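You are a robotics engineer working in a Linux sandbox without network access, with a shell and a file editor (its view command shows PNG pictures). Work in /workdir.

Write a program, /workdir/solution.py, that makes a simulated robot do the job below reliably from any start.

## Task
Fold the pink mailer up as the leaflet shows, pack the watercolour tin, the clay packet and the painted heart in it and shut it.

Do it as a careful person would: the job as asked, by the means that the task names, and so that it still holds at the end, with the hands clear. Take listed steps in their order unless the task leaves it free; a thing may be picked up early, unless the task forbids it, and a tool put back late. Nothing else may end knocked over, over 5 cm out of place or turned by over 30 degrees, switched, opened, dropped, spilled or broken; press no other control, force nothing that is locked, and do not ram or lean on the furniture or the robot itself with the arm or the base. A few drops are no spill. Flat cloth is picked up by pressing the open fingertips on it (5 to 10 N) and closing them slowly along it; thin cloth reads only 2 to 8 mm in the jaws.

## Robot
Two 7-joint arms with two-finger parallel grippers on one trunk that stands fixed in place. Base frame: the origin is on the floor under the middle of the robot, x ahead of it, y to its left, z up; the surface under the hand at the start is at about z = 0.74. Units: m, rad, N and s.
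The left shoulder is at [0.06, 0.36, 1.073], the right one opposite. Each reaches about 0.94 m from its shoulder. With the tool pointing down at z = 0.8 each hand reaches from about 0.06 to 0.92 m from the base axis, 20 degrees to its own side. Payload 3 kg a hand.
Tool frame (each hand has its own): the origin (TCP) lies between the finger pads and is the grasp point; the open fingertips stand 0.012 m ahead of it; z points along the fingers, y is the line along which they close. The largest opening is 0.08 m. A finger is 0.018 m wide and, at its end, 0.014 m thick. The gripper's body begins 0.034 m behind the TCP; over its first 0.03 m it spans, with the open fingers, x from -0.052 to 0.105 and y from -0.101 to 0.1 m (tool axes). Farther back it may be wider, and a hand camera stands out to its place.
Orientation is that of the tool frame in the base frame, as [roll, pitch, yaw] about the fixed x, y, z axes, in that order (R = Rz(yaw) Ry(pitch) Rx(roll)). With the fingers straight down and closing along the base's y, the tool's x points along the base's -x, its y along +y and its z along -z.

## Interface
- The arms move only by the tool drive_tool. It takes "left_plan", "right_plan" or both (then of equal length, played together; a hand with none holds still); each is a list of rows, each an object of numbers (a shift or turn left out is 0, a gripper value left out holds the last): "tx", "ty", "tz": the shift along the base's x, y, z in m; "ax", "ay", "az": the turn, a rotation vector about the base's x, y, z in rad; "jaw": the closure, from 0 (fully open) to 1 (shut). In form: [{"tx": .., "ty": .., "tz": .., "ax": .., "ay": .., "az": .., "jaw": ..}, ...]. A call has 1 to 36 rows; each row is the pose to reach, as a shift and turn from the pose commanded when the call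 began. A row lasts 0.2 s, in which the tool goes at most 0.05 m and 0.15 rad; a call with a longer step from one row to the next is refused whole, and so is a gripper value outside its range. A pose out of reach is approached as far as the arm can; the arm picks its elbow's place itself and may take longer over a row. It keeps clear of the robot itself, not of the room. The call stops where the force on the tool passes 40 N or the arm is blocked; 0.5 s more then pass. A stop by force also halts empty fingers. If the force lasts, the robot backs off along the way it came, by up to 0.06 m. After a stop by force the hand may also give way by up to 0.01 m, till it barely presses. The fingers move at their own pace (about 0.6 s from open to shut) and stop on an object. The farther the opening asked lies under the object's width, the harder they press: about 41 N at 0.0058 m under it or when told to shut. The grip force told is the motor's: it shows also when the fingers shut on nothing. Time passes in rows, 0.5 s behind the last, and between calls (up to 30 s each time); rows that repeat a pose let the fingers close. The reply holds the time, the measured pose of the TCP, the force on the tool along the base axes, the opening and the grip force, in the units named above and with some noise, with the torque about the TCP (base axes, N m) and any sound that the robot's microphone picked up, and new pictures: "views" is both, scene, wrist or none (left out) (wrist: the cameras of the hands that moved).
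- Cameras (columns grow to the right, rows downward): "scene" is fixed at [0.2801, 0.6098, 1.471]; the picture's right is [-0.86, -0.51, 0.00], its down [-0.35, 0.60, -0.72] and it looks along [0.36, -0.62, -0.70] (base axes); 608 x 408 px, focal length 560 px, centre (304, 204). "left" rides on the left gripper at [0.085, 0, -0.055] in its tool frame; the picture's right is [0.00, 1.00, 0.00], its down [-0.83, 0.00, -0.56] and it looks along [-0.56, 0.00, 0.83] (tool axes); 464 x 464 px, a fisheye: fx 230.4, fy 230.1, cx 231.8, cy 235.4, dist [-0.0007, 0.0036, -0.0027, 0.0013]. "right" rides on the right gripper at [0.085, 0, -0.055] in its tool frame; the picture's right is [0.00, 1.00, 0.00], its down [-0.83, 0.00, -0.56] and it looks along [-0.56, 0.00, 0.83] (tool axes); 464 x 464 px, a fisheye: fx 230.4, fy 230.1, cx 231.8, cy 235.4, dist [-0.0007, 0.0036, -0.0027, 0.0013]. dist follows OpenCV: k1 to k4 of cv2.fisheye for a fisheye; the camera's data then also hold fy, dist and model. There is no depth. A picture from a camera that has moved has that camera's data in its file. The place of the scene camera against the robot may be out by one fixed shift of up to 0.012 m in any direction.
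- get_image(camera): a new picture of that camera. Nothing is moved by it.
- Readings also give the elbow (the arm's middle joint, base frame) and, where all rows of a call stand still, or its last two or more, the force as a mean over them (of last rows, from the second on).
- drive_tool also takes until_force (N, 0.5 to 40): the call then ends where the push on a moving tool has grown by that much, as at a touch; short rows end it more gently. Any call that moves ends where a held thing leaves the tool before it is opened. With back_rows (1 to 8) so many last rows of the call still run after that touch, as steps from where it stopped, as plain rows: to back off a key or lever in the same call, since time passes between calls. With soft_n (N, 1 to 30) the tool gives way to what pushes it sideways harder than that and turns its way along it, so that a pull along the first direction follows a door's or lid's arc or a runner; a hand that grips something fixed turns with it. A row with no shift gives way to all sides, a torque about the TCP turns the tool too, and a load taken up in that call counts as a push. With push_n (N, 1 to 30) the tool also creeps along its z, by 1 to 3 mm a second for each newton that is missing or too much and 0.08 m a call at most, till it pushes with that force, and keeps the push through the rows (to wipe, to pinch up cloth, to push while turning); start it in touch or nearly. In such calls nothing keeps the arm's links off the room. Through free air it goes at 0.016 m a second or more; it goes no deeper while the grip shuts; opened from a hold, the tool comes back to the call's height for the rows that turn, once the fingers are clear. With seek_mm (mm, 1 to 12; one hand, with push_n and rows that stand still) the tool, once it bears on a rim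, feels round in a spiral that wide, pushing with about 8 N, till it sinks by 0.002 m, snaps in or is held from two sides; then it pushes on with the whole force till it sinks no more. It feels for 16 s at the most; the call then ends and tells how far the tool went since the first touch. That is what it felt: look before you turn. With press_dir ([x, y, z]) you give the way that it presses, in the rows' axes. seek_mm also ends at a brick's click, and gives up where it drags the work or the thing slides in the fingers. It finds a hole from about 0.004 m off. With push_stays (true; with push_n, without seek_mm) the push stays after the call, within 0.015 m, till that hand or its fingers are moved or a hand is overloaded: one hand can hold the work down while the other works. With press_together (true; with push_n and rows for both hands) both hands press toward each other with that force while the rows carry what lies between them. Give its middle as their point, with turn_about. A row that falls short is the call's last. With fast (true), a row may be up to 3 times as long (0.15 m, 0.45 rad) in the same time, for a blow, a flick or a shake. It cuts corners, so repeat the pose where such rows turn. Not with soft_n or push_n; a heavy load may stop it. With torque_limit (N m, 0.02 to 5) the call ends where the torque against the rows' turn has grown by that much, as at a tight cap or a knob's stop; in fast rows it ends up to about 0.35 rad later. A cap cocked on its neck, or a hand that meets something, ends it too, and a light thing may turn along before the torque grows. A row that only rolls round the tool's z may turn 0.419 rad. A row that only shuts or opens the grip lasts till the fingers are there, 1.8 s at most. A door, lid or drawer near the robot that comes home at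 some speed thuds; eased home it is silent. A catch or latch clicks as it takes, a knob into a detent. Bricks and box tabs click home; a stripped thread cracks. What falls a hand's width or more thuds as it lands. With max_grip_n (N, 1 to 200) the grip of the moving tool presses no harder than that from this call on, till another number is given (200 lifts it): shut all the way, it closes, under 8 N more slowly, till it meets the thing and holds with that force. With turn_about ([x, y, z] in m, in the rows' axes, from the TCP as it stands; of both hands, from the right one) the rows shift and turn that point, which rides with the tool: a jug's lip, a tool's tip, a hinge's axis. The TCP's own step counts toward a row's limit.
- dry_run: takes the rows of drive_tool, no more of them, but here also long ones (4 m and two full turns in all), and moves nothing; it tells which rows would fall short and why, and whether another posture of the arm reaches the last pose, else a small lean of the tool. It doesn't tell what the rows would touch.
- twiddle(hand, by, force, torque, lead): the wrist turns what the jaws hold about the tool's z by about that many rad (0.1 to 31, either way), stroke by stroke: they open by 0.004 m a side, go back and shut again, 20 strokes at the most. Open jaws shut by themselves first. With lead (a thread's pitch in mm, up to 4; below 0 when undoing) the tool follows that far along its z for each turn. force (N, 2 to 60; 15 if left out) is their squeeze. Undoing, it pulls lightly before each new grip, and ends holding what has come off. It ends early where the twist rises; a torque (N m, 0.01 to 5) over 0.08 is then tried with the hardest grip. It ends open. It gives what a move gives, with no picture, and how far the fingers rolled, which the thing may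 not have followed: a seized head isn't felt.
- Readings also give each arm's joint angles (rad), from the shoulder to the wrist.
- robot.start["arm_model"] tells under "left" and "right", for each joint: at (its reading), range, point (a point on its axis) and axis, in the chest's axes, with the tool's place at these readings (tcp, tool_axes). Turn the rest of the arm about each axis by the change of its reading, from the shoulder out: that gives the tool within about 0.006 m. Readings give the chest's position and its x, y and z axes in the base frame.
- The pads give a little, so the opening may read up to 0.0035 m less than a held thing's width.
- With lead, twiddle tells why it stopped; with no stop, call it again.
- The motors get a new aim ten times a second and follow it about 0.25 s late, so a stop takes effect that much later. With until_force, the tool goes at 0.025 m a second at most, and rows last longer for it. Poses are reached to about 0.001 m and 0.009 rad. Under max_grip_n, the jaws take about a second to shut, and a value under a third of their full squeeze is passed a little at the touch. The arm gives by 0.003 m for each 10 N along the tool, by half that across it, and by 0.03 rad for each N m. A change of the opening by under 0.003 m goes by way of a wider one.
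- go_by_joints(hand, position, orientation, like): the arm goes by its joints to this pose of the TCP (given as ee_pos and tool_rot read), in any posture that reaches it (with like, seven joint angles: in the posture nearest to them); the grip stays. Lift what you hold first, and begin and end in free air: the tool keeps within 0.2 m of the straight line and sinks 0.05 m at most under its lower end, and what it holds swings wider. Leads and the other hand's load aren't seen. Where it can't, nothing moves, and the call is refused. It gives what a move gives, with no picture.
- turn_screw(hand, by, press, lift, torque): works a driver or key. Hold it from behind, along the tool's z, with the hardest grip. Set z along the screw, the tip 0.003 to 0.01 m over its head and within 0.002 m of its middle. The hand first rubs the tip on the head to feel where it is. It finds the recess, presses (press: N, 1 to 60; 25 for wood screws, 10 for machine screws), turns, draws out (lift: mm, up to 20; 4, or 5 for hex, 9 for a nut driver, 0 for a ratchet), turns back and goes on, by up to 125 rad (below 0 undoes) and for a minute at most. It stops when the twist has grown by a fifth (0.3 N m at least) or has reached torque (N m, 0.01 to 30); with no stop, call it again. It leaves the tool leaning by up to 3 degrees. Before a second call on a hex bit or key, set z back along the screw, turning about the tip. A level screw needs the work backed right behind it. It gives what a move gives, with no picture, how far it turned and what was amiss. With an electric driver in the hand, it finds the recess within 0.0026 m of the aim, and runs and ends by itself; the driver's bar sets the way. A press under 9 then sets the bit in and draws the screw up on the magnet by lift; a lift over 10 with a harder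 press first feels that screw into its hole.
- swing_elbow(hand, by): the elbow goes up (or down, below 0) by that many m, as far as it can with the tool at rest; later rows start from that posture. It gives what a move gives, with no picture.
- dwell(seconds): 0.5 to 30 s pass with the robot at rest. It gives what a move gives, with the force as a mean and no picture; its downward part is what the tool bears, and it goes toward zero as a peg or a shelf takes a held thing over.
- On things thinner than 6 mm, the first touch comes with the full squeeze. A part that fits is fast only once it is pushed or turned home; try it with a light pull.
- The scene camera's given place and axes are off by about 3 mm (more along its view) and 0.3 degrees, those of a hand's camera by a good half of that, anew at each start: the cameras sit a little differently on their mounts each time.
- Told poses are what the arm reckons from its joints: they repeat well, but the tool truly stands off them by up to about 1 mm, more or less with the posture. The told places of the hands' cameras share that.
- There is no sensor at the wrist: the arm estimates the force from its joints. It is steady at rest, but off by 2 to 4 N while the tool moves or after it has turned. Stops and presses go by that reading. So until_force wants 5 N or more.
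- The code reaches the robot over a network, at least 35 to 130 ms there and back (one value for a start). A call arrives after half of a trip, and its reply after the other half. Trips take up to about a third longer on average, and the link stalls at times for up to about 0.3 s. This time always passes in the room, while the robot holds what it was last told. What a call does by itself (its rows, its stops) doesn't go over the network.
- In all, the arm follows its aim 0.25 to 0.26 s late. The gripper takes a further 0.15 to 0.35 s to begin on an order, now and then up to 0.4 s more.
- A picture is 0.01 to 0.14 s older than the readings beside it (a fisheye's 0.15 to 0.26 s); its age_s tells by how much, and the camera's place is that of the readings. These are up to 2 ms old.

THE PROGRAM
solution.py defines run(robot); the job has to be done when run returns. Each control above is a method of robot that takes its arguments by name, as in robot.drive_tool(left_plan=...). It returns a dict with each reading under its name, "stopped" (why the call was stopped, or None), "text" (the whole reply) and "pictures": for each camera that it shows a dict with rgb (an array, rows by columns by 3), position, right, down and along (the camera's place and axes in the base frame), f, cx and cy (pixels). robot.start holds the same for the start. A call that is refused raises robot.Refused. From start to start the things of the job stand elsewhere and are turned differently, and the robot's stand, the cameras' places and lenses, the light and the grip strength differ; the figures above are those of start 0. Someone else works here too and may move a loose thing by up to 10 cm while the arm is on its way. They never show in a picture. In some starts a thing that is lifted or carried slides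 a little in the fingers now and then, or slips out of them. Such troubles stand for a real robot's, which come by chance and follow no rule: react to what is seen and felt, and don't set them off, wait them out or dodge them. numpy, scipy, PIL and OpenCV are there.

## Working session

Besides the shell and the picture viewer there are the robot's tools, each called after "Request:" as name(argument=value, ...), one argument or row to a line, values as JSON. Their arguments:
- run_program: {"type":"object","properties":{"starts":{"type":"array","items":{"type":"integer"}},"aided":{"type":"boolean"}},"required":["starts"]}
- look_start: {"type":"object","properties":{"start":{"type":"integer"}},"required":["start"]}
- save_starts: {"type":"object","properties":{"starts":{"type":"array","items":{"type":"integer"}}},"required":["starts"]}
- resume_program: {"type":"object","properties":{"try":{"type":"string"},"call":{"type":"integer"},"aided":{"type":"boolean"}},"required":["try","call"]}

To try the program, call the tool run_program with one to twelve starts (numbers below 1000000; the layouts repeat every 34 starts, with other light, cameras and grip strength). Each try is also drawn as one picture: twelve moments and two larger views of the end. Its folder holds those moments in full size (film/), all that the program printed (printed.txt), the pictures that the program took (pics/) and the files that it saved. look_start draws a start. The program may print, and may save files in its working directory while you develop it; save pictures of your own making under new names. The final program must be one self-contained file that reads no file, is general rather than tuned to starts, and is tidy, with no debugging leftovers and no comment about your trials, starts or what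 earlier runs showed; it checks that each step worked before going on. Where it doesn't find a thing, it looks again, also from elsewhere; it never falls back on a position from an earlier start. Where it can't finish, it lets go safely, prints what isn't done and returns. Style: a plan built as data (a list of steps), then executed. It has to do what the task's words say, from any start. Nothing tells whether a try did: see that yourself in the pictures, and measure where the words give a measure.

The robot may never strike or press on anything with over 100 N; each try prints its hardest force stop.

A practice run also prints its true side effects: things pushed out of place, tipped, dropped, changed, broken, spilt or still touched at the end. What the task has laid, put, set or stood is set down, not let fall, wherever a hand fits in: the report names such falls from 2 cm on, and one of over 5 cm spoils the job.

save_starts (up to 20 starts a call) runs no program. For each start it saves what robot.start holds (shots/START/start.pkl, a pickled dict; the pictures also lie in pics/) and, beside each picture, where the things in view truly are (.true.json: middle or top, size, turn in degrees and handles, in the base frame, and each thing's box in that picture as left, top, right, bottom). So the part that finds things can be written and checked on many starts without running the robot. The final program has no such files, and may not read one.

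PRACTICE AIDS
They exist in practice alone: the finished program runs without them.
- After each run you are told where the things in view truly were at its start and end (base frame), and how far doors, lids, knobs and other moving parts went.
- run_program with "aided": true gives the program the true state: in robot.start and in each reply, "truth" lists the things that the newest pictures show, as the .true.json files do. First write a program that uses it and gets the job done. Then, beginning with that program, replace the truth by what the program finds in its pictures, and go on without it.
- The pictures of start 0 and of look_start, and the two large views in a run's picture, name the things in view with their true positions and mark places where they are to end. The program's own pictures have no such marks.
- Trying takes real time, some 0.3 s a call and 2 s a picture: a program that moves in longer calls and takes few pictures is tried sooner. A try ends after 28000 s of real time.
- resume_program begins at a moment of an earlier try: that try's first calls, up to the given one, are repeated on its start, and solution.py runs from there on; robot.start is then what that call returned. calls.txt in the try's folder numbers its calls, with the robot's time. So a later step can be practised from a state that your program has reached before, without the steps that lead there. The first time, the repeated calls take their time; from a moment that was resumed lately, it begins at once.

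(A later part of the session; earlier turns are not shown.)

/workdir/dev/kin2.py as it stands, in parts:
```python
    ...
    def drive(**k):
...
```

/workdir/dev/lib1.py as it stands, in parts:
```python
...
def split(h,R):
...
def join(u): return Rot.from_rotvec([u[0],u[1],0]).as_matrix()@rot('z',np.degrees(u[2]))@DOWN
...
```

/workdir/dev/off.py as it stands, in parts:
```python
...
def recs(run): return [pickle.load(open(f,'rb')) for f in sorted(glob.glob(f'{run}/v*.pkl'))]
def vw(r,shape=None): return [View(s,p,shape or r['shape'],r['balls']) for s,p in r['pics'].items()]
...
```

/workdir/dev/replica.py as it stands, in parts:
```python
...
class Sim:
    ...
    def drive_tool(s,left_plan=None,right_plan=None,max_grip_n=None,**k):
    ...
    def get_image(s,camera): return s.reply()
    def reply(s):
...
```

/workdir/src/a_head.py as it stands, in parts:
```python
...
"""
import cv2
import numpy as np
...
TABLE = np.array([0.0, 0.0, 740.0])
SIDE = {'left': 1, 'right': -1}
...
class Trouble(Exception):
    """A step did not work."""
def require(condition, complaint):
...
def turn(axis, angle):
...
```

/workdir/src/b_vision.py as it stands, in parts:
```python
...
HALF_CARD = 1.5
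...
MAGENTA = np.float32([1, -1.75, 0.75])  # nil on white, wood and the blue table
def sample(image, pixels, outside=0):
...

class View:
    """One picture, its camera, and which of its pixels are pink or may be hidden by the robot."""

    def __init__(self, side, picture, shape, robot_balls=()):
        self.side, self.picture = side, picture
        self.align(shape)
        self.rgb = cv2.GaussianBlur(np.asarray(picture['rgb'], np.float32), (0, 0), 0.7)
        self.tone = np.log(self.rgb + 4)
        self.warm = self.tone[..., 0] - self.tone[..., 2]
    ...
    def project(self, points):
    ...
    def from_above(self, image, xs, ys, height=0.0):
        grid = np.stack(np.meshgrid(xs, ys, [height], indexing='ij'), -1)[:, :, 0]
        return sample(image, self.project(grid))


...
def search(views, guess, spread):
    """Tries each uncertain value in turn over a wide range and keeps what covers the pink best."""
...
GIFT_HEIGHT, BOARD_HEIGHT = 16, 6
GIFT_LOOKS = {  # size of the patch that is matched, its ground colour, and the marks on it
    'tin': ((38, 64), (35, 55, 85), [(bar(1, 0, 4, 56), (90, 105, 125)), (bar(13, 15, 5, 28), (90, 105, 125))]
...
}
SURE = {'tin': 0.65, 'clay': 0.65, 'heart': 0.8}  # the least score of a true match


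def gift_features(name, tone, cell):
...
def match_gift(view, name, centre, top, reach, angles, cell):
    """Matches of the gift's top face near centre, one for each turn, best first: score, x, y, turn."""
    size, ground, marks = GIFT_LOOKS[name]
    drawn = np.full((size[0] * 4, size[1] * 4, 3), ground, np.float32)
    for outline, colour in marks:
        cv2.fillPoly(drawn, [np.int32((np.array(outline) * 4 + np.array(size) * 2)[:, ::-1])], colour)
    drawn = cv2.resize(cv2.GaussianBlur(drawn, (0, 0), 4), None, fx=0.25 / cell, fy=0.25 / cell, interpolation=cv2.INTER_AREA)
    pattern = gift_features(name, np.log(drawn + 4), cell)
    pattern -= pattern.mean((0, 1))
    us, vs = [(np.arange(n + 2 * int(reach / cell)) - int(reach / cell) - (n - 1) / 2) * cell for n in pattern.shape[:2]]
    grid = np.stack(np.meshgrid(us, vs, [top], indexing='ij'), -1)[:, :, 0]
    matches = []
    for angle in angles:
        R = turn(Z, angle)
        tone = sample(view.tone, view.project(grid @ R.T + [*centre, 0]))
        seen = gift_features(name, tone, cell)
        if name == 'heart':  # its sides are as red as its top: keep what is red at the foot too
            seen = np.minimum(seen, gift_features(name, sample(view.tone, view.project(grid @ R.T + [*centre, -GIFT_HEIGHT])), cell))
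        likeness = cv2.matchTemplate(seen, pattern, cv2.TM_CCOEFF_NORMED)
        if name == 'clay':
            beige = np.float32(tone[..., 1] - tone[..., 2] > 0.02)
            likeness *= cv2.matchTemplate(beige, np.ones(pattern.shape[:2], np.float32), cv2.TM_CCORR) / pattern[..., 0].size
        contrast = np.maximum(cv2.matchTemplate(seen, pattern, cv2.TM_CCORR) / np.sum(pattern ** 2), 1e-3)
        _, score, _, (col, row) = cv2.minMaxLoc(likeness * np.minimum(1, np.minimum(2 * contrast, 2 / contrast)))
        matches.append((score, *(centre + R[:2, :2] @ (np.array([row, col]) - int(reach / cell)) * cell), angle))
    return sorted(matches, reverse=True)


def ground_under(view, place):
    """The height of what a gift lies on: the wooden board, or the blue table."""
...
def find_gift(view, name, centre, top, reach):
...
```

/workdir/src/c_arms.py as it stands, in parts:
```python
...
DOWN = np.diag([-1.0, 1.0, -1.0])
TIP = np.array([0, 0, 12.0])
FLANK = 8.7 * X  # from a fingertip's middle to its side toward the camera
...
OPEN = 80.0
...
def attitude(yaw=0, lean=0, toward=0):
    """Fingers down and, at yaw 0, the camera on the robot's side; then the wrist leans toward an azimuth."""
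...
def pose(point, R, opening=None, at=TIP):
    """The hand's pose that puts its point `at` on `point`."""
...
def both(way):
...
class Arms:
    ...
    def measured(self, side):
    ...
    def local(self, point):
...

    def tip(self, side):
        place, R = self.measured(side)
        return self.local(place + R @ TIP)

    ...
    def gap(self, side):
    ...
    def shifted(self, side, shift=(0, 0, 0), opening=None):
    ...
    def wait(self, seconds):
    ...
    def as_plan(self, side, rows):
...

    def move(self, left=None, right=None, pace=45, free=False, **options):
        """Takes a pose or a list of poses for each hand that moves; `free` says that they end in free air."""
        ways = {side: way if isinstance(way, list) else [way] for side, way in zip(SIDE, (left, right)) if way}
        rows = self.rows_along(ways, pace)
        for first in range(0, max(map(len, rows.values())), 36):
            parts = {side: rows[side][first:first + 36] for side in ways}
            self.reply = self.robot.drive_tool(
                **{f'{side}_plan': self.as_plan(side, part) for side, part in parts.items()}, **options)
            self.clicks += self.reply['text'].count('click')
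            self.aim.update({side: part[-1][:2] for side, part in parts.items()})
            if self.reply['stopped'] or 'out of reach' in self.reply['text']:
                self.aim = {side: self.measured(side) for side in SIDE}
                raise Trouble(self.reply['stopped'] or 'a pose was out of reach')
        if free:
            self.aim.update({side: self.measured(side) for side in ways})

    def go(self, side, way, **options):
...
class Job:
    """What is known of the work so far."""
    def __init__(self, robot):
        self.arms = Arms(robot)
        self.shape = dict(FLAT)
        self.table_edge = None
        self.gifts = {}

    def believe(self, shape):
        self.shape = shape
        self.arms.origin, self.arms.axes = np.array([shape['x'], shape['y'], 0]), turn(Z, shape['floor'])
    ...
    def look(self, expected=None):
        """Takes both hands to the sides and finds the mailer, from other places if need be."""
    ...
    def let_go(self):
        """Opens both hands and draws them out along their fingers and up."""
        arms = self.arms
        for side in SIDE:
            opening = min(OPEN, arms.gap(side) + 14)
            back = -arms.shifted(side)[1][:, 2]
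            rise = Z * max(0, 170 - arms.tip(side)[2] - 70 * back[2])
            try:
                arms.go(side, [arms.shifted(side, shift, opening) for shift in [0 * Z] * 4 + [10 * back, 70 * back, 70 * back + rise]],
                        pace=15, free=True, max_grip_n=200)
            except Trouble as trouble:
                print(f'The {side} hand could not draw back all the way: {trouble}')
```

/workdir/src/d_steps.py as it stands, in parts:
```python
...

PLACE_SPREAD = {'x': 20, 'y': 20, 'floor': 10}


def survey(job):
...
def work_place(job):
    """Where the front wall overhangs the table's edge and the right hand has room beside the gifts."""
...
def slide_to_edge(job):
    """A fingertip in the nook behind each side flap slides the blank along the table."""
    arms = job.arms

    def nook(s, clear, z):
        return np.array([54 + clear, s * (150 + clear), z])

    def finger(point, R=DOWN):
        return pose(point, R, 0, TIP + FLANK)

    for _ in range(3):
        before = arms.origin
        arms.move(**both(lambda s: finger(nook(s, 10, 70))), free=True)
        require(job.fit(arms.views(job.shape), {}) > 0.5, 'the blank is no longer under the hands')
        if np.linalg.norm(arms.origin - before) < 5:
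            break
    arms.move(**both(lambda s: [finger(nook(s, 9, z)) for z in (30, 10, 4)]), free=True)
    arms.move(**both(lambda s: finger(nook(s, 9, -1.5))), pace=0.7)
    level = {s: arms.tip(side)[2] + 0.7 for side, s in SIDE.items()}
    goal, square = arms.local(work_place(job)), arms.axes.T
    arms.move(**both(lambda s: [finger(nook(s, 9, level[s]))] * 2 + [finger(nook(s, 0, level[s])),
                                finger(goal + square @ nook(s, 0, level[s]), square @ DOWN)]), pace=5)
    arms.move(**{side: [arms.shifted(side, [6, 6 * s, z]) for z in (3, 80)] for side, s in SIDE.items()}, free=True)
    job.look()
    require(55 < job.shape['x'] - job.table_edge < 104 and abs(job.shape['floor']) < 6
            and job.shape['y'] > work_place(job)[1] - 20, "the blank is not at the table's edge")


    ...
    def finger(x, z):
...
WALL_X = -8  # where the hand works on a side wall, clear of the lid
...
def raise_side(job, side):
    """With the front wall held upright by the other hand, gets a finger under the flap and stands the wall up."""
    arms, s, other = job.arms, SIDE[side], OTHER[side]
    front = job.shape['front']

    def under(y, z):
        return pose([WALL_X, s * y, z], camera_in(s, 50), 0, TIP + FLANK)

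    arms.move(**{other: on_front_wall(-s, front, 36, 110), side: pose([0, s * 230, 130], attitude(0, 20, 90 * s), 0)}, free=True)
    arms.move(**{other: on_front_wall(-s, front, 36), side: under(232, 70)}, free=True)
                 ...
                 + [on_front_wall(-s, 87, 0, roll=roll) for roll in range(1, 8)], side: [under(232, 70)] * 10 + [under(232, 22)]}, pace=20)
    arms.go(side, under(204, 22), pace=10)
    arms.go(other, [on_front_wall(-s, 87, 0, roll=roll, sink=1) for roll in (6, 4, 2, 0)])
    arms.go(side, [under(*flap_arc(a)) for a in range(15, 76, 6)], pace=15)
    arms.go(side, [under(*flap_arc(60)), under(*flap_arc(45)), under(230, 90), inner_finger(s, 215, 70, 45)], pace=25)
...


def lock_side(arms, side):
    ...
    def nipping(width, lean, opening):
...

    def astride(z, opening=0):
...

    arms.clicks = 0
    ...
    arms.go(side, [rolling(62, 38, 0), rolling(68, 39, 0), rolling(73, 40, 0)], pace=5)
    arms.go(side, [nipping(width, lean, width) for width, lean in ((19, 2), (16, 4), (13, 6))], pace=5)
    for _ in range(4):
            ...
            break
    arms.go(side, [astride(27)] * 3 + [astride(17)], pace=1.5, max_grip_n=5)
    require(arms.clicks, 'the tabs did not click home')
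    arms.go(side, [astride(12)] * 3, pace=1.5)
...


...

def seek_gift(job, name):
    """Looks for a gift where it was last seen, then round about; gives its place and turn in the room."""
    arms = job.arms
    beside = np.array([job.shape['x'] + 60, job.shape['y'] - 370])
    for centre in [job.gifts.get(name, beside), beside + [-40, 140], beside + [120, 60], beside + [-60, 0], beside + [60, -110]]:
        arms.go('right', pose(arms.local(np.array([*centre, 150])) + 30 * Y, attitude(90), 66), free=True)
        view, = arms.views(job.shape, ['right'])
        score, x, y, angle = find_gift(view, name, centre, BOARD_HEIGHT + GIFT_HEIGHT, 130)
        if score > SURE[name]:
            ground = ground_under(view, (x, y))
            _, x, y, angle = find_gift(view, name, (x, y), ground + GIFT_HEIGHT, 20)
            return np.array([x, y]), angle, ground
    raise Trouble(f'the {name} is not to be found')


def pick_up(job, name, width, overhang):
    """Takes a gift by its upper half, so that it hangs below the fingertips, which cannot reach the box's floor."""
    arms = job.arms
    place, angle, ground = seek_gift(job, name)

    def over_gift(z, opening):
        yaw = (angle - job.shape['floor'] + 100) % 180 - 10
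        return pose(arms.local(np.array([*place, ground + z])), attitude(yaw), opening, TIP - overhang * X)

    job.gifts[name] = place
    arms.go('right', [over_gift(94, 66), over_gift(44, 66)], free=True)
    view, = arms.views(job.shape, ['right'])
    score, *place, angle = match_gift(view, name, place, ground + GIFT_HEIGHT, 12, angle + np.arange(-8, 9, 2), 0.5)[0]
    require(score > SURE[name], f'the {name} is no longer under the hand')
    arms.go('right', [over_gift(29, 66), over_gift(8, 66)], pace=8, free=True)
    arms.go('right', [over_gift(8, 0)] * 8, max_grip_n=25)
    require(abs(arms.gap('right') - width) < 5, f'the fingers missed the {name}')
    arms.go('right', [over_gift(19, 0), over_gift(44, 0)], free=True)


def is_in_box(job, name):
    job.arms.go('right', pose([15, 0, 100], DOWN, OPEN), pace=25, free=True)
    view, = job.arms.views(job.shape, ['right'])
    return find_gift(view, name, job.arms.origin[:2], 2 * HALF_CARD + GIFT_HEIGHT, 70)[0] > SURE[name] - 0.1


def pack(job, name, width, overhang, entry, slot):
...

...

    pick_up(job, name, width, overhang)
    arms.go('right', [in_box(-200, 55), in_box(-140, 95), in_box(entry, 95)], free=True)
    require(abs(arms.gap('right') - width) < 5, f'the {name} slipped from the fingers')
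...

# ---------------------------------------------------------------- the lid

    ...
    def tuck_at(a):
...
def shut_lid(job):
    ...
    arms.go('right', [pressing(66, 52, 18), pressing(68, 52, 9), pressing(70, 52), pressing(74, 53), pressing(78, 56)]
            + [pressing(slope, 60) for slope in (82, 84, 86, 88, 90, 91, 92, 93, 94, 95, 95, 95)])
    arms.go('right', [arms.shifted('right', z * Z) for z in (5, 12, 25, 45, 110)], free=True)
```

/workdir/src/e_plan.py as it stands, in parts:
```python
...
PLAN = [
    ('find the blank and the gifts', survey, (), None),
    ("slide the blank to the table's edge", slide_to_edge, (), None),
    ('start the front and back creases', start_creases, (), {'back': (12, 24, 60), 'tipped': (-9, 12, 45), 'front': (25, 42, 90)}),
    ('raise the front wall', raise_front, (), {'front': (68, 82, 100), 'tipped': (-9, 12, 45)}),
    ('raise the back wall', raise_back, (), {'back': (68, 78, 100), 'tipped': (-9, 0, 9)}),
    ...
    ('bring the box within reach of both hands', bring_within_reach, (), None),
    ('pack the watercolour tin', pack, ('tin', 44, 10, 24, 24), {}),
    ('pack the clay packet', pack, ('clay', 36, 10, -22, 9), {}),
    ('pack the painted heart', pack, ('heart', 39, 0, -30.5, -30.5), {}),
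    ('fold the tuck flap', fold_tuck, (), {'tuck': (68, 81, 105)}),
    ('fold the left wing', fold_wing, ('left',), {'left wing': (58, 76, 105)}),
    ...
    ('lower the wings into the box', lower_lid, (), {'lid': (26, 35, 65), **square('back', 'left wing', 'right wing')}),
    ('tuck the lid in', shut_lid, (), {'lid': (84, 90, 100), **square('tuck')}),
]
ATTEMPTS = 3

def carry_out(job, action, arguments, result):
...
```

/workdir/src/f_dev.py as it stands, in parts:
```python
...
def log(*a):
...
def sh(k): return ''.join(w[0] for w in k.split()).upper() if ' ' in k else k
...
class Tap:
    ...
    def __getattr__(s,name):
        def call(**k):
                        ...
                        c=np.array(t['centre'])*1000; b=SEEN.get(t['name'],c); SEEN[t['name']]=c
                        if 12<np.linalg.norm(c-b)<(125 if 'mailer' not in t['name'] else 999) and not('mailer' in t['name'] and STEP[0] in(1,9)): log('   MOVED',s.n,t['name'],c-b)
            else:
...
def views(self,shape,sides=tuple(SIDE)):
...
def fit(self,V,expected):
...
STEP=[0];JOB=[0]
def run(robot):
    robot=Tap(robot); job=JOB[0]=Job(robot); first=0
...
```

View /workdir/pics/z.png

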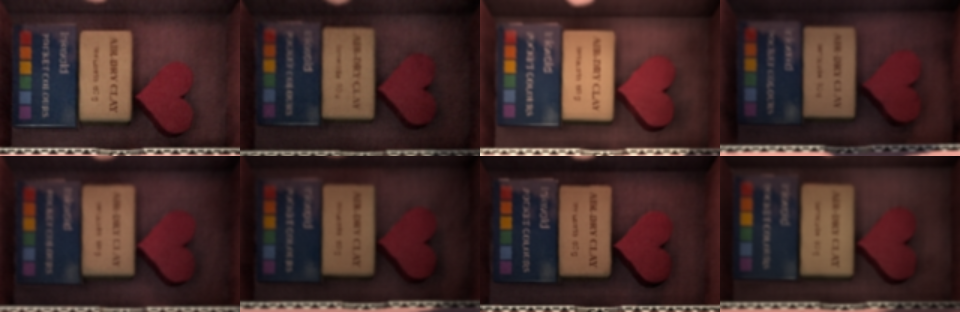

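```bash
cd /workdir && python - <<'E'
def sub(s,a,b):
    assert s.count(a)==1,(s.count(a),a); return s.replace(a,b)
s=open('src/b_vision.py').read()
s=sub(s,"{'tin': 0.65, 'clay': 0.65,","{'tin': 0.55, 'clay': 0.6,")
s=sub(s,"GIFT_LOOKS = {","GIFT_SIZES = {'tin': (44, 70), 'clay': (36, 62), 'heart': (39, 49)}\nGIFT_LOOKS = {")
s=sub(s,"""true match
""","""true match
HUES = {'tin': (0.1, -0.35), 'clay': (0.1, 0.6), 'heart': (1.3, 0.95), 'card': (0.5, 0.45), 'sunlit card': (0.2, 0.15)}
""")
s=s.rstrip()+'''


def box_contents(view, origin, axes):
    """The gifts that show in the box, known by colour however they lie, and the range of y that each takes up."""
    xs, ys = np.arange(-44.0, 52), np.arange(-80.0, 81)
    tone = sample(view.tone, view.project(level_grid(xs, ys, 2 * HALF_CARD + GIFT_HEIGHT) @ axes.T + origin))
    hue = np.dstack([tone @ MAGENTA, tone[..., 0] - tone[..., 2]])
    nearest = np.array(list(HUES))[np.argmin([np.linalg.norm(hue - known, axis=2) for known in HUES.values()], axis=0)]
    contents = {}
    for name in GIFT_SIZES:
        patch = cv2.morphologyEx(np.uint8(nearest == name), cv2.MORPH_OPEN, np.ones((5, 5)))
        patch = cv2.morphologyEx(patch, cv2.MORPH_CLOSE, np.ones((7, 7)))
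        for first, _, across, _, area in cv2.connectedComponentsWithStats(patch)[2][1:]:
            if area > 700 and across > 15:
                contents[name] = (ys[first], ys[first] + across)
    return contents


'''
s=sub(s,"""        grid = np.stack(np.meshgrid(xs, ys, [height], indexing='ij'), -1)[:, :, 0]
        return sample(image, self.project(grid))""","        return sample(image, self.project(level_grid(xs, ys, height)))")
s=sub(s,"grid = np.stack(np.meshgrid(us, vs, [top], indexing='ij'), -1)[:, :, 0]","grid = level_grid(us, vs, top)")
s=sub(s,"class View:","""def level_grid(xs, ys, height):
    return np.stack(np.meshgrid(xs, ys, [height], indexing='ij'), -1)[:, :, 0]


class View:""")
open('src/b_vision.py','w').write(s)

s=open('src/a_head.py').read()
s=sub(s,"import cv2","import re\n\nimport cv2")
open('src/a_head.py','w').write(s)

s=open('src/c_arms.py').read()
a=s.index("        for first in range(0, max(map(len"); b=s.index("        if free:")
s=s[:a]+'''        while any(rows.values()):
            done = self.drive({side: rows[side][:36] for side in ways}, options)
            rows = {side: rows[side][done:] for side in ways}
'''+s[b:]
s=sub(s,"    def move(self,",'''    def drive(self, rows, options):
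        """Makes one call and tells how many rows are dealt with; card that gives way in the jaws is no reason to stop."""
        self.reply = self.robot.drive_tool(**{f'{side}_plan': self.as_plan(side, rows[side]) for side in rows}, **options)
        self.clicks += self.reply['text'].count('click')
        self.aim.update({side: rows[side][-1][:2] for side in rows})
        stop = self.reply['stopped'] or 'a pose was out of reach' * ('out of reach' in self.reply['text'])
        if stop:
            self.aim = {side: self.measured(side) for side in SIDE}
            slack = re.search(r'row (\\d+).*left the tool', self.reply['text'])
            if slack:
                return int(slack[1])
            require('until_force' in options or 'left the tool' in stop, stop)
        return max(map(len, rows.values()))

    def move(self,''')
s=sub(s,"        self.gifts = {}\n","        self.gifts = {}\n        self.lifted = set()\n        self.contents = {}\n")
s=sub(s,"    def tip(self, side):\n        place, R = self.measured(side)\n        return self.local(place + R @ TIP)","    def tip(self, side, at=TIP):\n        place, R = self.measured(side)\n        return self.local(place + R @ at)")
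open('src/c_arms.py','w').write(s)

s=open('src/d_steps.py').read()
a=s.index("    def finger(point, R=DOWN):"); b=s.index("    arms.move(**{side: [arms.shifted(side, [6, 6 * s, z])")
s=s[:a]+'''    def finger(s, point, heading=np.eye(3)):
        return pose(point, heading @ attitude(0, lean * (s < 0), 180), 0, TIP + FLANK)

    for _ in range(3):
        before = arms.origin
        lean = np.interp(np.linalg.norm(before + arms.axes @ nook(-1, 10, 0) - RIGHT_SHOULDER), [760, 850], [0, 28])
        arms.move(**both(lambda s: finger(s, nook(s, 10, 70))), free=True)
        require(job.fit(arms.views(job.shape), {}) > 0.5, 'the blank is no longer under the hands')
        if np.linalg.norm(arms.origin - before) < 5:
            break
    arms.move(**both(lambda s: [finger(s, nook(s, 9, z)) for z in (30, 10, 4)]), free=True)
    arms.move(**both(lambda s: finger(s, nook(s, 9, -1.5))), pace=0.7)
    level = {s: arms.tip(side, TIP + FLANK)[2] + 0.7 for side, s in SIDE.items()}
    goal, square = arms.local(work_place(job)), arms.axes.T
    arms.move(**both(lambda s: [finger(s, nook(s, clear, level[s])) for clear in (9, 9, 0)]
                     + [finger(s, goal + square @ nook(s, 0, level[s]), square)]), pace=5)
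'''+s[b:]
s=sub(s,"'floor': 10}\n","'floor': 10}\nRIGHT_SHOULDER = np.array([60, -360, 0])\n")
a=s.index("    arms.go(side, [nipping(width, lean, width) for"); b=s.index("    require(arms.clicks")
s=s[:a]+'''    for _ in range(3):
        arms.go(side, [nipping(width, lean, width) for width, lean in ((19, 2), (16, 4), (13, 6))], pace=5, max_grip_n=200)
        for _ in range(4):
            arms.go(side, [nipping(10, lean, 0) for lean in (7, 7, 7, 7, 3, 0)], pace=5)
            if arms.gap(side) < 10.5:
                break
        arms.go(side, [astride(27)] * 3 + [astride(17)], pace=1.5, max_grip_n=5)
        if arms.clicks:
            break
        arms.go(side, astride(27), pace=3)
'''+s[b:]
a=s.index("def seek_gift("); b=s.index("# ---------------------------------------------------------------- the lid")
s=s[:a]+'''def seek_gift(job, name):
    """Looks for a gift where it first lay, then round about; gives its place and turn in the room and its ground's height."""
    arms = job.arms
    home = job.gifts.get(name, arms.origin[:2] + [60, -370])
    for centre in (home, arms.origin[:2] + [20, -220], arms.origin[:2] + [160, -280], home - [60, 60]):
        for _ in range(2):
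            x, y, z = arms.local(np.array([*centre, 150]))
            arms.go('right', pose([x, min(y + 30, -160), z], attitude(90), 66), free=True)
            view, = arms.views(job.shape, ['right'])
            score, *place, _ = find_gift(view, name, centre, BOARD_HEIGHT + GIFT_HEIGHT, 130)
            if score > SURE[name] and np.linalg.norm(place - centre) < 70:
                ground = ground_under(view, place)
                _, *place, angle = find_gift(view, name, place, ground + GIFT_HEIGHT, 20)
                return place, angle, ground
            if score < 0.75 * SURE[name]:
                break
            centre = np.array(place)
    raise Trouble(f'the {name} is not to be found')


def across(job, place, angle, z, opening, overhang=0, lean=0):
    """The right hand's pose with its jaws across a gift's width."""
    yaw = (angle - job.shape['floor'] + 135) % 180 - 45
    return pose(job.arms.local(np.array([*place, z])), attitude(yaw, lean, yaw + 180), opening, TIP - overhang * X)


def clear_of_box(place, R, _):
    """Whether the right hand's body and camera keep off the box and off the wing that stands out from its lid."""
    body = [(x, y, z) for x in (-22, 22) for y in range(-105, 106, 15) for z in (-34, -68, -103)]
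    x, y, z = (place + np.array(body + [(-52, 0, -44), (105, 0, -50)]) @ R.T).T
    return not np.any((abs(x) < 66) & (y > -98) & (z < 74) | (abs(x - 64) < 22) & (y > -np.interp(z, [66, 110], [98, 138])))


def close_on(arms, name, grip, ground, span):
    """Takes a gift by its upper half, to hang below the fingertips; False if a finger lands on its neighbour."""
    opening = min(span + 12, OPEN)
    arms.go('right', grip(ground + 22, opening), pace=10, free=True)
    arms.go('right', grip(ground + 8, opening), pace=5, free=True, until_force=9)
    if arms.tip('right')[2] > ground + 11:
        arms.go('right', grip(ground + 60, opening), pace=20, free=True)
        return False
    arms.go('right', [grip(ground + 8, 0)] * 3, max_grip_n=25)
    require(abs(arms.gap('right') - span) < 5, f'the fingers missed the {name}')
    return True


def pick_up(job, name, overhang):
    """False if the hand has no room to take the gift across its width."""
    arms = job.arms
    place, angle, ground = seek_gift(job, name)

    def grip(z, opening):
        return across(job, place, angle, z, opening, overhang)

    if not clear_of_box(*grip(ground + 8, 66)):
        return False
    arms.go('right', [grip(150, 66), grip(ground + 44, 66)], free=True)
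    view, = arms.views(job.shape, ['right'])
    score, *place, angle = match_gift(view, name, place, ground + GIFT_HEIGHT, 12, angle + np.arange(-8, 9, 2), 0.5)[0]
    require(score > SURE[name], f'the {name} is no longer under the hand')
    if not close_on(arms, name, grip, ground, GIFT_SIZES[name][0]):
        return False
    job.lifted.add(name)
    arms.go('right', [grip(ground + 19, 0), grip(50, 0)], free=True)
    return True


def move_into_open(job, name):
    """Takes a gift that lies too near the box or another gift by its ends, or leaning away, and puts it back on the board."""
    arms = job.arms
    place, angle, ground = seek_gift(job, name)
    ways = [(ends, lean) for ends, lean in ((1, 0), (1, 25), (0, 25))
            if clear_of_box(*across(job, place, angle + 90 * ends, ground + 8, OPEN, lean=lean))]
    require(ways, f'the {name} lies too near the box')
    ends, lean = ways[0]
    goal = job.gifts[name] + [20, 0]

    def grip(z, opening, where=place):
        return across(job, where, angle + 90 * ends, z, opening, lean=lean)

    arms.go('right', [grip(150, OPEN, np.subtract(place, [0, 70])), grip(60, OPEN, np.subtract(place, [0, 15]))], free=True)
    require(close_on(arms, name, grip, ground, GIFT_SIZES[name][ends]), f'there is no room round the {name}')
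    arms.go('right', [grip(40, 0), grip(40, 0, goal), grip(BOARD_HEIGHT + 14, 0, goal), grip(BOARD_HEIGHT + 8.5, 0, goal)], pace=25)
    arms.go('right', [grip(BOARD_HEIGHT + 8.5, OPEN, goal)] * 4 + [grip(100, OPEN, goal)], free=True, max_grip_n=200)


def look_into_box(job):
    arms = job.arms
    beside = pose([WALL_X, -170, 130], DOWN, OPEN)
    arms.go('right', [beside] * bool(arms.tip('right')[1] < -100) + [pose([10, 0, 100], DOWN, OPEN)], pace=25, free=True)
    view, = arms.views(job.shape, ['right'])
    job.contents = box_contents(view, arms.origin, arms.axes)
    arms.go('right', beside, free=True)
    return job.contents


def berth(contents, width, entry, slot):
    """Entry and slot as planned if that floor is free, else on other free floor, else on top of the middlemost gift."""
    def room(y):
        return min((max(first - y, y - last) for first, last in contents.values()), default=np.inf) - width / 2

    if room(entry) > -2:
        return entry, slot, False
    limit = 50 - width / 2
    y = max(np.linspace(-limit, limit, 31), key=room)
    stacked = room(y) < 2
    if stacked:
        y = np.clip(min(map(np.mean, contents.values()), key=abs), -limit, limit)
    return y, y, stacked


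def pack(job, name, overhang, entry, slot):
    """Lowers a gift into the box at y = entry and moves it to y = slot, which closes up the row."""
    arms, width, x = job.arms, GIFT_SIZES[name][0], WALL_X

    def in_box(y, z, opening=0):
        return pose([x, y, z], DOWN, opening)

    if name in job.lifted and name in look_into_box(job):
        return
    if not pick_up(job, name, overhang):
        move_into_open(job, name)
        require(pick_up(job, name, overhang), f'there is no room to take the {name}')
    entry, slot, stacked = berth(job.contents, width, entry, slot)
    arms.go('right', [in_box(min(-200, arms.tip('right')[1] + 150), 55), in_box(-140, 95), in_box(entry, 95)], free=True)
    view, = arms.views(job.shape, ['right'])
    require(abs(arms.gap('right') - width) < 5, f'the {name} slipped from the fingers')
    meant = arms.origin + arms.axes @ [x + overhang, entry, 103]
    score, *seen, _ = match_gift(view, name, meant[:2], meant[2], 24, job.shape['floor'] + np.array([-90, 90]), 1)[0]
    if score > SURE[name]:
        slid = (seen - meant[:2]) @ arms.axes[:2, 0]
        x -= np.clip(slid - np.clip(slid, -5, 5), -12, 20)
    arms.go('right', [in_box(entry, z) for z in (40, 29, 22.5)], pace=15, **({'until_force': 8} if stacked else {}))
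    if slot != entry:
        arms.go('right', [in_box(slot, 22.5)] * 3 + [in_box(slot - 0.7, 22.5)], pace=4)
    arms.go('right', [arms.shifted('right', opening=width + 4)] * 2 + [in_box(slot, 100, width + 4)], pace=25, free=True, max_grip_n=200)
    require(name in look_into_box(job), f'the {name} is not to be seen in the box')


'''+s[b:]
s=sub(s,"""pace=10)
    arms.wait(10)
    arms.go('right', [tuck_at(a) for a in (115""","""pace=10)
    arms.wait(4)
    arms.go('right', [tuck_at(a) for a in (115""")
s=sub(s,"""94, 95, 95, 95)])
""","""94, 95, 95, 95)])
    arms.wait(20)
""")
s=sub(s,"in_box(min(-200, arms.tip('right')[1] + 150), 55)","in_box(-200, 55)")
open('src/d_steps.py','w').write(s)

s=open('src/e_plan.py').read()
s=s.replace("('tin', 44, ","('tin', ").replace("('clay', 36, ","('clay', ").replace("('heart', 39, ","('heart', ").replace("(68, 81, 105)","(66, 78, 105)").replace("(84, 90, 100)","(84, 90, 120)").replace("ATTEMPTS = 3","ATTEMPTS = 4")
s=s.rstrip()+'''


def achieve(job, aim, action, arguments, result):
    """Carries one step out; after trouble it lets go, looks afresh and tries again."""
    for attempt in range(ATTEMPTS):
        try:
            if attempt and action is not survey:
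                job.look({name: job.shape[name] for name in result or {}})
            carry_out(job, action, arguments, result)
            return True
        except (Trouble, job.arms.robot.Refused) as trouble:
            print(f'Trouble while trying to {aim}: {trouble}')
            job.let_go()
    return False


def execute(job, plan):
    for index, step in enumerate(plan):
        if not achieve(job, *step):
            print('Not done:', '; '.join(aim for aim, *_ in plan[index:]))
            return
    print('The mailer is folded, packed and shut.')


def run(robot):
    execute(Job(robot), PLAN)
'''
open('src/e_plan.py','w').write(s)
s=open('src/c_arms.py').read()
s=sub(s,"except Trouble as trouble:","except (Trouble, arms.robot.Refused) as trouble:")
open('src/c_arms.py','w').write(s)

s=open('src/f_dev.py').read()
s=s[:s.index("def run(robot):")]+'''_bc=box_contents
def box_contents(*a):
    r=_bc(*a); log('   box',*[f'{k}:{v[0]:.0f}..{v[1]:.0f}' for k,v in r.items()],*['@%.0f,%.0f,%.0f'%tuple(JOB[0].arms.local(np.array(t['centre'])*1000-TABLE)) for n,t in JOB[0].arms.robot.T.items() if n in('watercolour tin','clay packet','painted heart')[STEP[0]-10:STEP[0]-9]]); return r
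_mg=match_gift
def match_gift(v,n,c,top,*a):
    r=_mg(v,n,c,top,*a)
    if top>90: log(f'   held {r[0][0]:.2f} {r[0][1]-c[0]:.0f}')
    return r
def print(*a):
    job=JOB[0]; log('   PRINT',job.arms.robot.n,' '.join(a).split(': ',1)[-1][:110])
    if a[0].startswith('Trouble'):
        job.arms.views(job.shape); job.arms.robot.get_image(camera='scene')
        if STEP[0] not in(10,11,12): log('     ',' '.join(f'{sh(k)}={v:.0f}' for k,v in job.arms.rec['S'].items() if abs(v)>2))
_ach=achieve
def achieve(job,aim,*a):
    i=STEP[0]=[p[0] for p in PLAN].index(aim); n=job.arms.robot.n; log(f'{i} {aim} call={n} t={job.arms.reply["clock"]}')
    with open('state.txt','a') as f: f.write(repr((n,i,{k:float(v) for k,v in job.shape.items()},job.table_edge and float(job.table_edge),{k:list(map(float,v)) for k,v in job.gifts.items()}))+'\\n')
    return _ach(job,aim,*a)
def run(robot):
    job=JOB[0]=Job(Tap(robot)); first=0
    if RESUME:
        first,shape,job.table_edge,job.gifts=RESUME; job.gifts={k:np.array(v) for k,v in job.gifts.items()}; job.believe(shape)
    PRE(job)
    execute(job,PLAN[first:LAST+1]); log('END',job.arms.reply['clock'])
def PRE(job): pass
'''
open('src/f_dev.py','w').write(s)
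E
sed -i "s/if 12<np.linalg.norm(c-b)<(125 if 'mailer' not in t\['name'\] else 999) and not('mailer' in t\['name'\] and STEP\[0\] in(1,9))/if 12<np.linalg.norm((c-b)[:2])<(125 if 'mailer' not in t['name'] else 999) and not('mailer' in t['name'] and STEP[0] in(1,9)) and not('tin' in t['name'] and STEP[0]==11)/" src/f_dev.py
cd dev; cat > t.py <<'E'
from off import *
for d in sorted(glob.glob('/workdir/runs/04*')):
    o=[]
    for r in recs(d):
        if r['fn'] in('is_in_box','pack'):
            v,=vw(r); S=r['shape']; o.append(' '.join(f'{k[0]}{a:.0f}:{b:.0f}' for k,(a,b) in box_contents(v,np.array([S['x'],S['y'],0]),turn(Z,S['floor'])).items()))
    if o: print(d[-3:],' | '.join(o))
E
python t.py; sed -n 1,6p ../runs/041_start106/calls.txt | cut -c1-150; grep -n "^19[0-3]" ../runs/041_start106/calls.txt | cut -c1-120
```

```text
t18 t4:46
t22 t4:46 | t29:72 c-8:28 | t29:71 c-9:28 h-49:-9
t31 t4:47
rt5 t2:45
100 t2:45 | t27:69 c-11:26 | t27:69 c-11:26 h-51:-11
101 t3:45 | t28:69 c-10:27 | t27:68 c-11:26 h-50:-11
102 t2:45 | t29:71 c-8:28 | t26:68 c-11:25 h-55:-14
103 t4:46 | t28:70 c-9:27 | t27:69 c-11:26 h-50:-11
104 t3:45 | t27:69 c-10:26 | t26:69 c-11:26 h-51:-11
105 t4:47 | t29:71 c-8:28 | t29:71 c-8:28 h-49:-8
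106 t-80:81
108 t3:46 | t28:70 c-11:27 | t28:71 c-11:28 h-51:-11
1 1.1 s dwell
2 1.9 s drive_tool
3 3.0 s dwell
4 3.1 s get_image
5 3.2 s get_image
6 5.5 s drive_tool
190:190 395.2 s drive_tool
191:191 397.9 s drive_tool
192:192 399.0 s drive_tool
193:193 403.7 s drive_tool
```

```bash
cd /workdir && ls src dev && wc -l src/*.py && cat src/mk.sh && cat src/a_head.py src/e_plan.py src/f_dev.py
```

```text
dev:
L.sh
S.py
cam.py
chroma.py
clr.py
g1.py
g2.py
g3.py
g4.py
g5.py
kin2.py
l.sh
last.sh
lib0.py
lib1.py
mont.py
o1.py
o2.py
off.py
q1.py
q2.py
qq.py
replica.py
rr.py
s1.pkl
sd.py
st1.py
st2.py
st3.py
st4.py
st5.py
st6.py
t.out
t.py
t2.py
tv.py

src:
a_head.py
b_vision.py
c_arms.py
d_steps.py
e_plan.py
f_dev.py
mk.sh
   40 src/a_head.py
  339 src/b_vision.py
  216 src/c_arms.py
  557 src/d_steps.py
   66 src/e_plan.py
   82 src/f_dev.py
 1300 total
#!/bin/bash
# mk.sh USE_TRUTH TRIES LAST [run step]
cd /workdir/src; cat a_head.py b_vision.py c_arms.py d_steps.py e_plan.py f_dev.py > ../solution.py
echo "USE_TRUTH=$1; TRIES=$2; LAST=$3; RESUME=None" >> ../solution.py
if [ -n "$4" ]; then python - $4 $5 <<'P'
import sys
for l in open(f'/workdir/runs/{sys.argv[1]}/state.txt'):
    s=eval(l)
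    if s[1]==int(sys.argv[2]): open('/workdir/solution.py','a').write(f'RESUME={s[1:]!r}\n'); print('call',s[0]); break
P
fi
"""Folds the pink mailer, packs the three gifts in it and shuts it.

Lengths are mm and angles degrees. Room coordinates are the base frame's, with z counted from the table top.
Mailer coordinates have their origin under the middle of its floor, x toward its lid and y to the left.
"""
import re

import cv2
import numpy as np
from scipy.spatial.transform import Rotation

TABLE = np.array([0.0, 0.0, 740.0])
SIDE = {'left': 1, 'right': -1}
OTHER = {'left': 'right', 'right': 'left'}


class Trouble(Exception):
    """A step did not work."""


def require(condition, complaint):
    if not condition:
        raise Trouble(complaint)


def sind(a):
    return np.sin(np.radians(a))


def cosd(a):
    return np.cos(np.radians(a))


def turn(axis, angle):
    return cv2.Rodrigues(np.radians(angle) * np.array(axis, float))[0]


X, Y, Z = np.eye(3)


# ---------------------------------------------------------------- the plan

def square(*names):
    return dict.fromkeys(names, (75, 90, 105))


def side_done(side):
    return {**square(*(f'{side} {part}' for part in ('outer', 'top', 'inner', 'front ear', 'back ear'))), **square('front', 'back')}


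# What is done, the function that does it and its arguments, and the hinge angles (least, usual, most) that it must leave.
PLAN = [
    ('find the blank and the gifts', survey, (), None),
    ("slide the blank to the table's edge", slide_to_edge, (), None),
    ('start the front and back creases', start_creases, (), {'back': (12, 24, 60), 'tipped': (-9, 12, 45), 'front': (25, 42, 90)}),
    ('raise the front wall', raise_front, (), {'front': (68, 82, 100), 'tipped': (-9, 12, 45)}),
    ('raise the back wall', raise_back, (), {'back': (68, 78, 100), 'tipped': (-9, 0, 9)}),
    ('fold the left ears in', fold_ears, ('left',), {'left front ear': (50, None, 105), 'left back ear': (50, None, 105)}),
    ('fold the right ears in', fold_ears, ('right',), {'right front ear': (50, None, 105), 'right back ear': (50, None, 105)}),
    ('fold and lock the right wall', fold_side, ('right',), side_done('right')),
    ('fold and lock the left wall', fold_side, ('left',), side_done('left')),
    ('bring the box within reach of both hands', bring_within_reach, (), None),
    ('pack the watercolour tin', pack, ('tin', 10, 24, 24), {}),
    ('pack the clay packet', pack, ('clay', 10, -22, 9), {}),
    ('pack the painted heart', pack, ('heart', 0, -30.5, -30.5), {}),
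    ('fold the tuck flap', fold_tuck, (), {'tuck': (66, 78, 105)}),
    ('fold the left wing', fold_wing, ('left',), {'left wing': (58, 76, 105)}),
    ('fold the right wing', fold_wing, ('right',), {'right wing': (58, 76, 105)}),
    ('lower the wings into the box', lower_lid, (), {'lid': (26, 35, 65), **square('back', 'left wing', 'right wing')}),
    ('tuck the lid in', shut_lid, (), {'lid': (84, 90, 120), **square('tuck')}),
]
ATTEMPTS = 4


def carry_out(job, action, arguments, result):
    action(job, *arguments)
    if result is not None:
        job.look({name: usual for name, (_, usual, _) in result.items() if usual is not None})
        for name, (least, _, most) in result.items():
            require(least <= job.shape[name] <= most, f'the {name} panel stands at {job.shape[name]:.0f} degrees')


def achieve(job, aim, action, arguments, result):
    """Carries one step out; after trouble it lets go, looks afresh and tries again."""
    for attempt in range(ATTEMPTS):
        try:
            if attempt and action is not survey:
                job.look({name: job.shape[name] for name in result or {}})
            carry_out(job, action, arguments, result)
            return True
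        except (Trouble, job.arms.robot.Refused) as trouble:
            print(f'Trouble while trying to {aim}: {trouble}')
            job.let_go()
    return False


def execute(job, plan):
    for index, step in enumerate(plan):
        if not achieve(job, *step):
            print('Not done:', '; '.join(aim for aim, *_ in plan[index:]))
            return
    print('The mailer is folded, packed and shut.')


def run(robot):
    execute(Job(robot), PLAN)
import pickle, os, json, builtins, time, traceback
np.set_printoptions(precision=1, suppress=True, linewidth=200)
def log(*a):
    with open('log.txt','a') as f: builtins.print(*a,file=f)
NAMES={'back wall':'back','front wall':'front','lid':'lid','tuck flap':'tuck'}
for _s in SIDE:
    for a,b in (('outer wall','outer'),('wall top','top'),('inner wall','inner'),('front ear','front ear'),('back ear','back ear'),('lid wing','wing')): NAMES[f'{_s} {a}']=f'{_s} {b}'
def sh(k): return ''.join(w[0] for w in k.split()).upper() if ' ' in k else k
SEEN={}
class Tap:
    def __init__(s,r): s.r=r; s.T={}; s.n=0; s.Refused=r.Refused; s.start=r.start
    def __getattr__(s,name):
        def call(**k):
            o=getattr(s.r,name)(**k); s.n+=1
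            if name=='get_image':
                s.T.update({t['name']:t for t in o.get('truth',[])})
                for t in o.get('truth',[]):
                    if t['name'] in('pink mailer','watercolour tin','clay packet','painted heart','gift board'):
                        c=np.array(t['centre'])*1000; b=SEEN.get(t['name'],c); SEEN[t['name']]=c
                        if 12<np.linalg.norm((c-b)[:2])<(125 if 'mailer' not in t['name'] else 999) and not('mailer' in t['name'] and STEP[0] in(1,9)) and not('tin' in t['name'] and STEP[0]==11): log('   MOVED',s.n,t['name'],c-b)
            else:
                s.T={}
                fr=[f for f in traceback.extract_stack() if f.name not in('call','move','go','wait')][-1]
                with open('q.txt','a') as f: f.write(f"{s.n} {fr.name}:{fr.lineno} t={o['clock']} "+' | '.join(f"{np.round(np.array(o[h+'_ee_pos'])*1000-TABLE,1)} F{np.round(o[h+'_force']).astype(int)} g{o[h+'_finger_gap']*1000:.1f}" for h in SIDE)+' Q '+json.dumps([list(map(float,o[h+'_joint angles'])) for h in SIDE])+'\n')
                extra=[l for l in o['text'].split('\n') if l and not l.startswith(('left_','right_','chest','clock','left joints allow','right joints allow','stops so far'))]
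                if extra and name!='dwell': log('   !!',s.n,fr.name,fr.lineno,str(extra)[:230])
            return o
        return call
def true_shape(T):
    S={NAMES[n[12:]]:t['now'] for n,t in T.items() if 'now' in t and n[12:] in NAMES}; E=[];Yw=[]; m=T.get('pink mailer')
    for n,p,a in (('back wall',(54,0),-90),('front wall',(-54,0),90),('left outer wall',(0,88.2),0),('right outer wall',(0,-88.2),180)):
        t=T.get('pink mailer '+n)
        if t and (n=='back wall' or not m or m['tilt']<3): Yw.append((np.degrees(np.arctan2(t['axis'][1],t['axis'][0]))-a+180)%360-180); E.append((np.array(t['pivot'][:2])*1000,p))
    if Yw: S['floor']=np.mean(Yw); S['x'],S['y']=np.mean([q-turn(Z,S['floor'])[:2,:2]@p for q,p in E],0)
    if m: S['tipped']=m['tilt']
    return S
_views=Arms.views
def views(self,shape,sides=tuple(SIDE)):
    V=_views(self,shape,sides); fr=traceback.extract_stack()[-2].name
    self.rec=dict(n=self.robot.n,fn=fr,step=STEP[0],pics={v.side:v.picture for v in V},balls=list(self.balls()),shape=dict(shape),T=self.robot.T,S=true_shape(self.robot.T))
    pickle.dump(self.rec,open(f'v{self.robot.n:03d}.pkl','wb')); return V
Arms.views=views
_fit=Job.fit
def fit(self,V,expected):
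    r=self.arms.rec; r['expected']=expected; pickle.dump(r,open(f"v{r['n']:03d}.pkl",'wb')); t0=time.time()
    q=_fit(self,V,expected); S=r['S']; e=self.shape
    log(f"   fit q={q:.2f} {time.time()-t0:.0f}s",' '.join(f"{sh(k)}={e[k]:.1f}"+(f"({e[k]-S[k]:+.1f})" if k in S else '') for k in('x','y','floor')),' '.join(f"{sh(k)}={e[k]:.0f}"+(f"/{S[k]:.0f}" if k in S else '') for k in ['tipped',*PANELS] if k!='floor' and (k in expected or abs(e[k]-S.get(k,e[k]))>(3 if ' ' not in k else 9))))
    if USE_TRUTH and 'x' in S: self.believe({**e,**expected,**S}); return 1
    return q
Job.fit=fit
_fg=find_gift
def find_gift(view,name,*a):
    r=_fg(view,name,*a); t=[t for n,t in JOB[0].arms.robot.T.items() if name in n.split()]
    if a[-1]!=20: log(f'   {name}={r[0]:.2f}',*[f"e{np.linalg.norm(np.array(r[1:3])-np.array(t['centre'][:2])*1000):.0f}"+(' @%.0f,%.0f,%.0f'%tuple(JOB[0].arms.local(np.array(t['centre'])*1000-TABLE)) if a[-1]==70 else '')+(f" tilt{t['tilt']}" if t['tilt']>2 else '') for t in t])
    return r
find_gift=find_gift
STEP=[0];JOB=[0]
_bc=box_contents
def box_contents(*a):
    r=_bc(*a); log('   box',*[f'{k}:{v[0]:.0f}..{v[1]:.0f}' for k,v in r.items()],*['@%.0f,%.0f,%.0f'%tuple(JOB[0].arms.local(np.array(t['centre'])*1000-TABLE)) for n,t in JOB[0].arms.robot.T.items() if n in('watercolour tin','clay packet','painted heart')[STEP[0]-10:STEP[0]-9]]); return r
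_mg=match_gift
def match_gift(v,n,c,top,*a):
    r=_mg(v,n,c,top,*a)
    if top>90: log(f'   held {r[0][0]:.2f} {r[0][1]-c[0]:.0f}')
    return r
def print(*a):
    job=JOB[0]; log('   PRINT',job.arms.robot.n,' '.join(a).split(': ',1)[-1][:110])
    if a[0].startswith('Trouble'):
        job.arms.views(job.shape); job.arms.robot.get_image(camera='scene')
        if STEP[0] not in(10,11,12): log('     ',' '.join(f'{sh(k)}={v:.0f}' for k,v in job.arms.rec['S'].items() if abs(v)>2))
_ach=achieve
def achieve(job,aim,*a):
    i=STEP[0]=[p[0] for p in PLAN].index(aim); n=job.arms.robot.n; log(f'{i} {aim} call={n} t={job.arms.reply["clock"]}')
    with open('state.txt','a') as f: f.write(repr((n,i,{k:float(v) for k,v in job.shape.items()},job.table_edge and float(job.table_edge),{k:list(map(float,v)) for k,v in job.gifts.items()}))+'\n')
    return _ach(job,aim,*a)
def run(robot):
    job=JOB[0]=Job(Tap(robot)); first=0
    if RESUME:
        first,shape,job.table_edge,job.gifts=RESUME; job.gifts={k:np.array(v) for k,v in job.gifts.items()}; job.believe(shape)
    PRE(job)
    execute(job,PLAN[first:LAST+1]); log('END',job.arms.reply['clock'])
def PRE(job): pass
```

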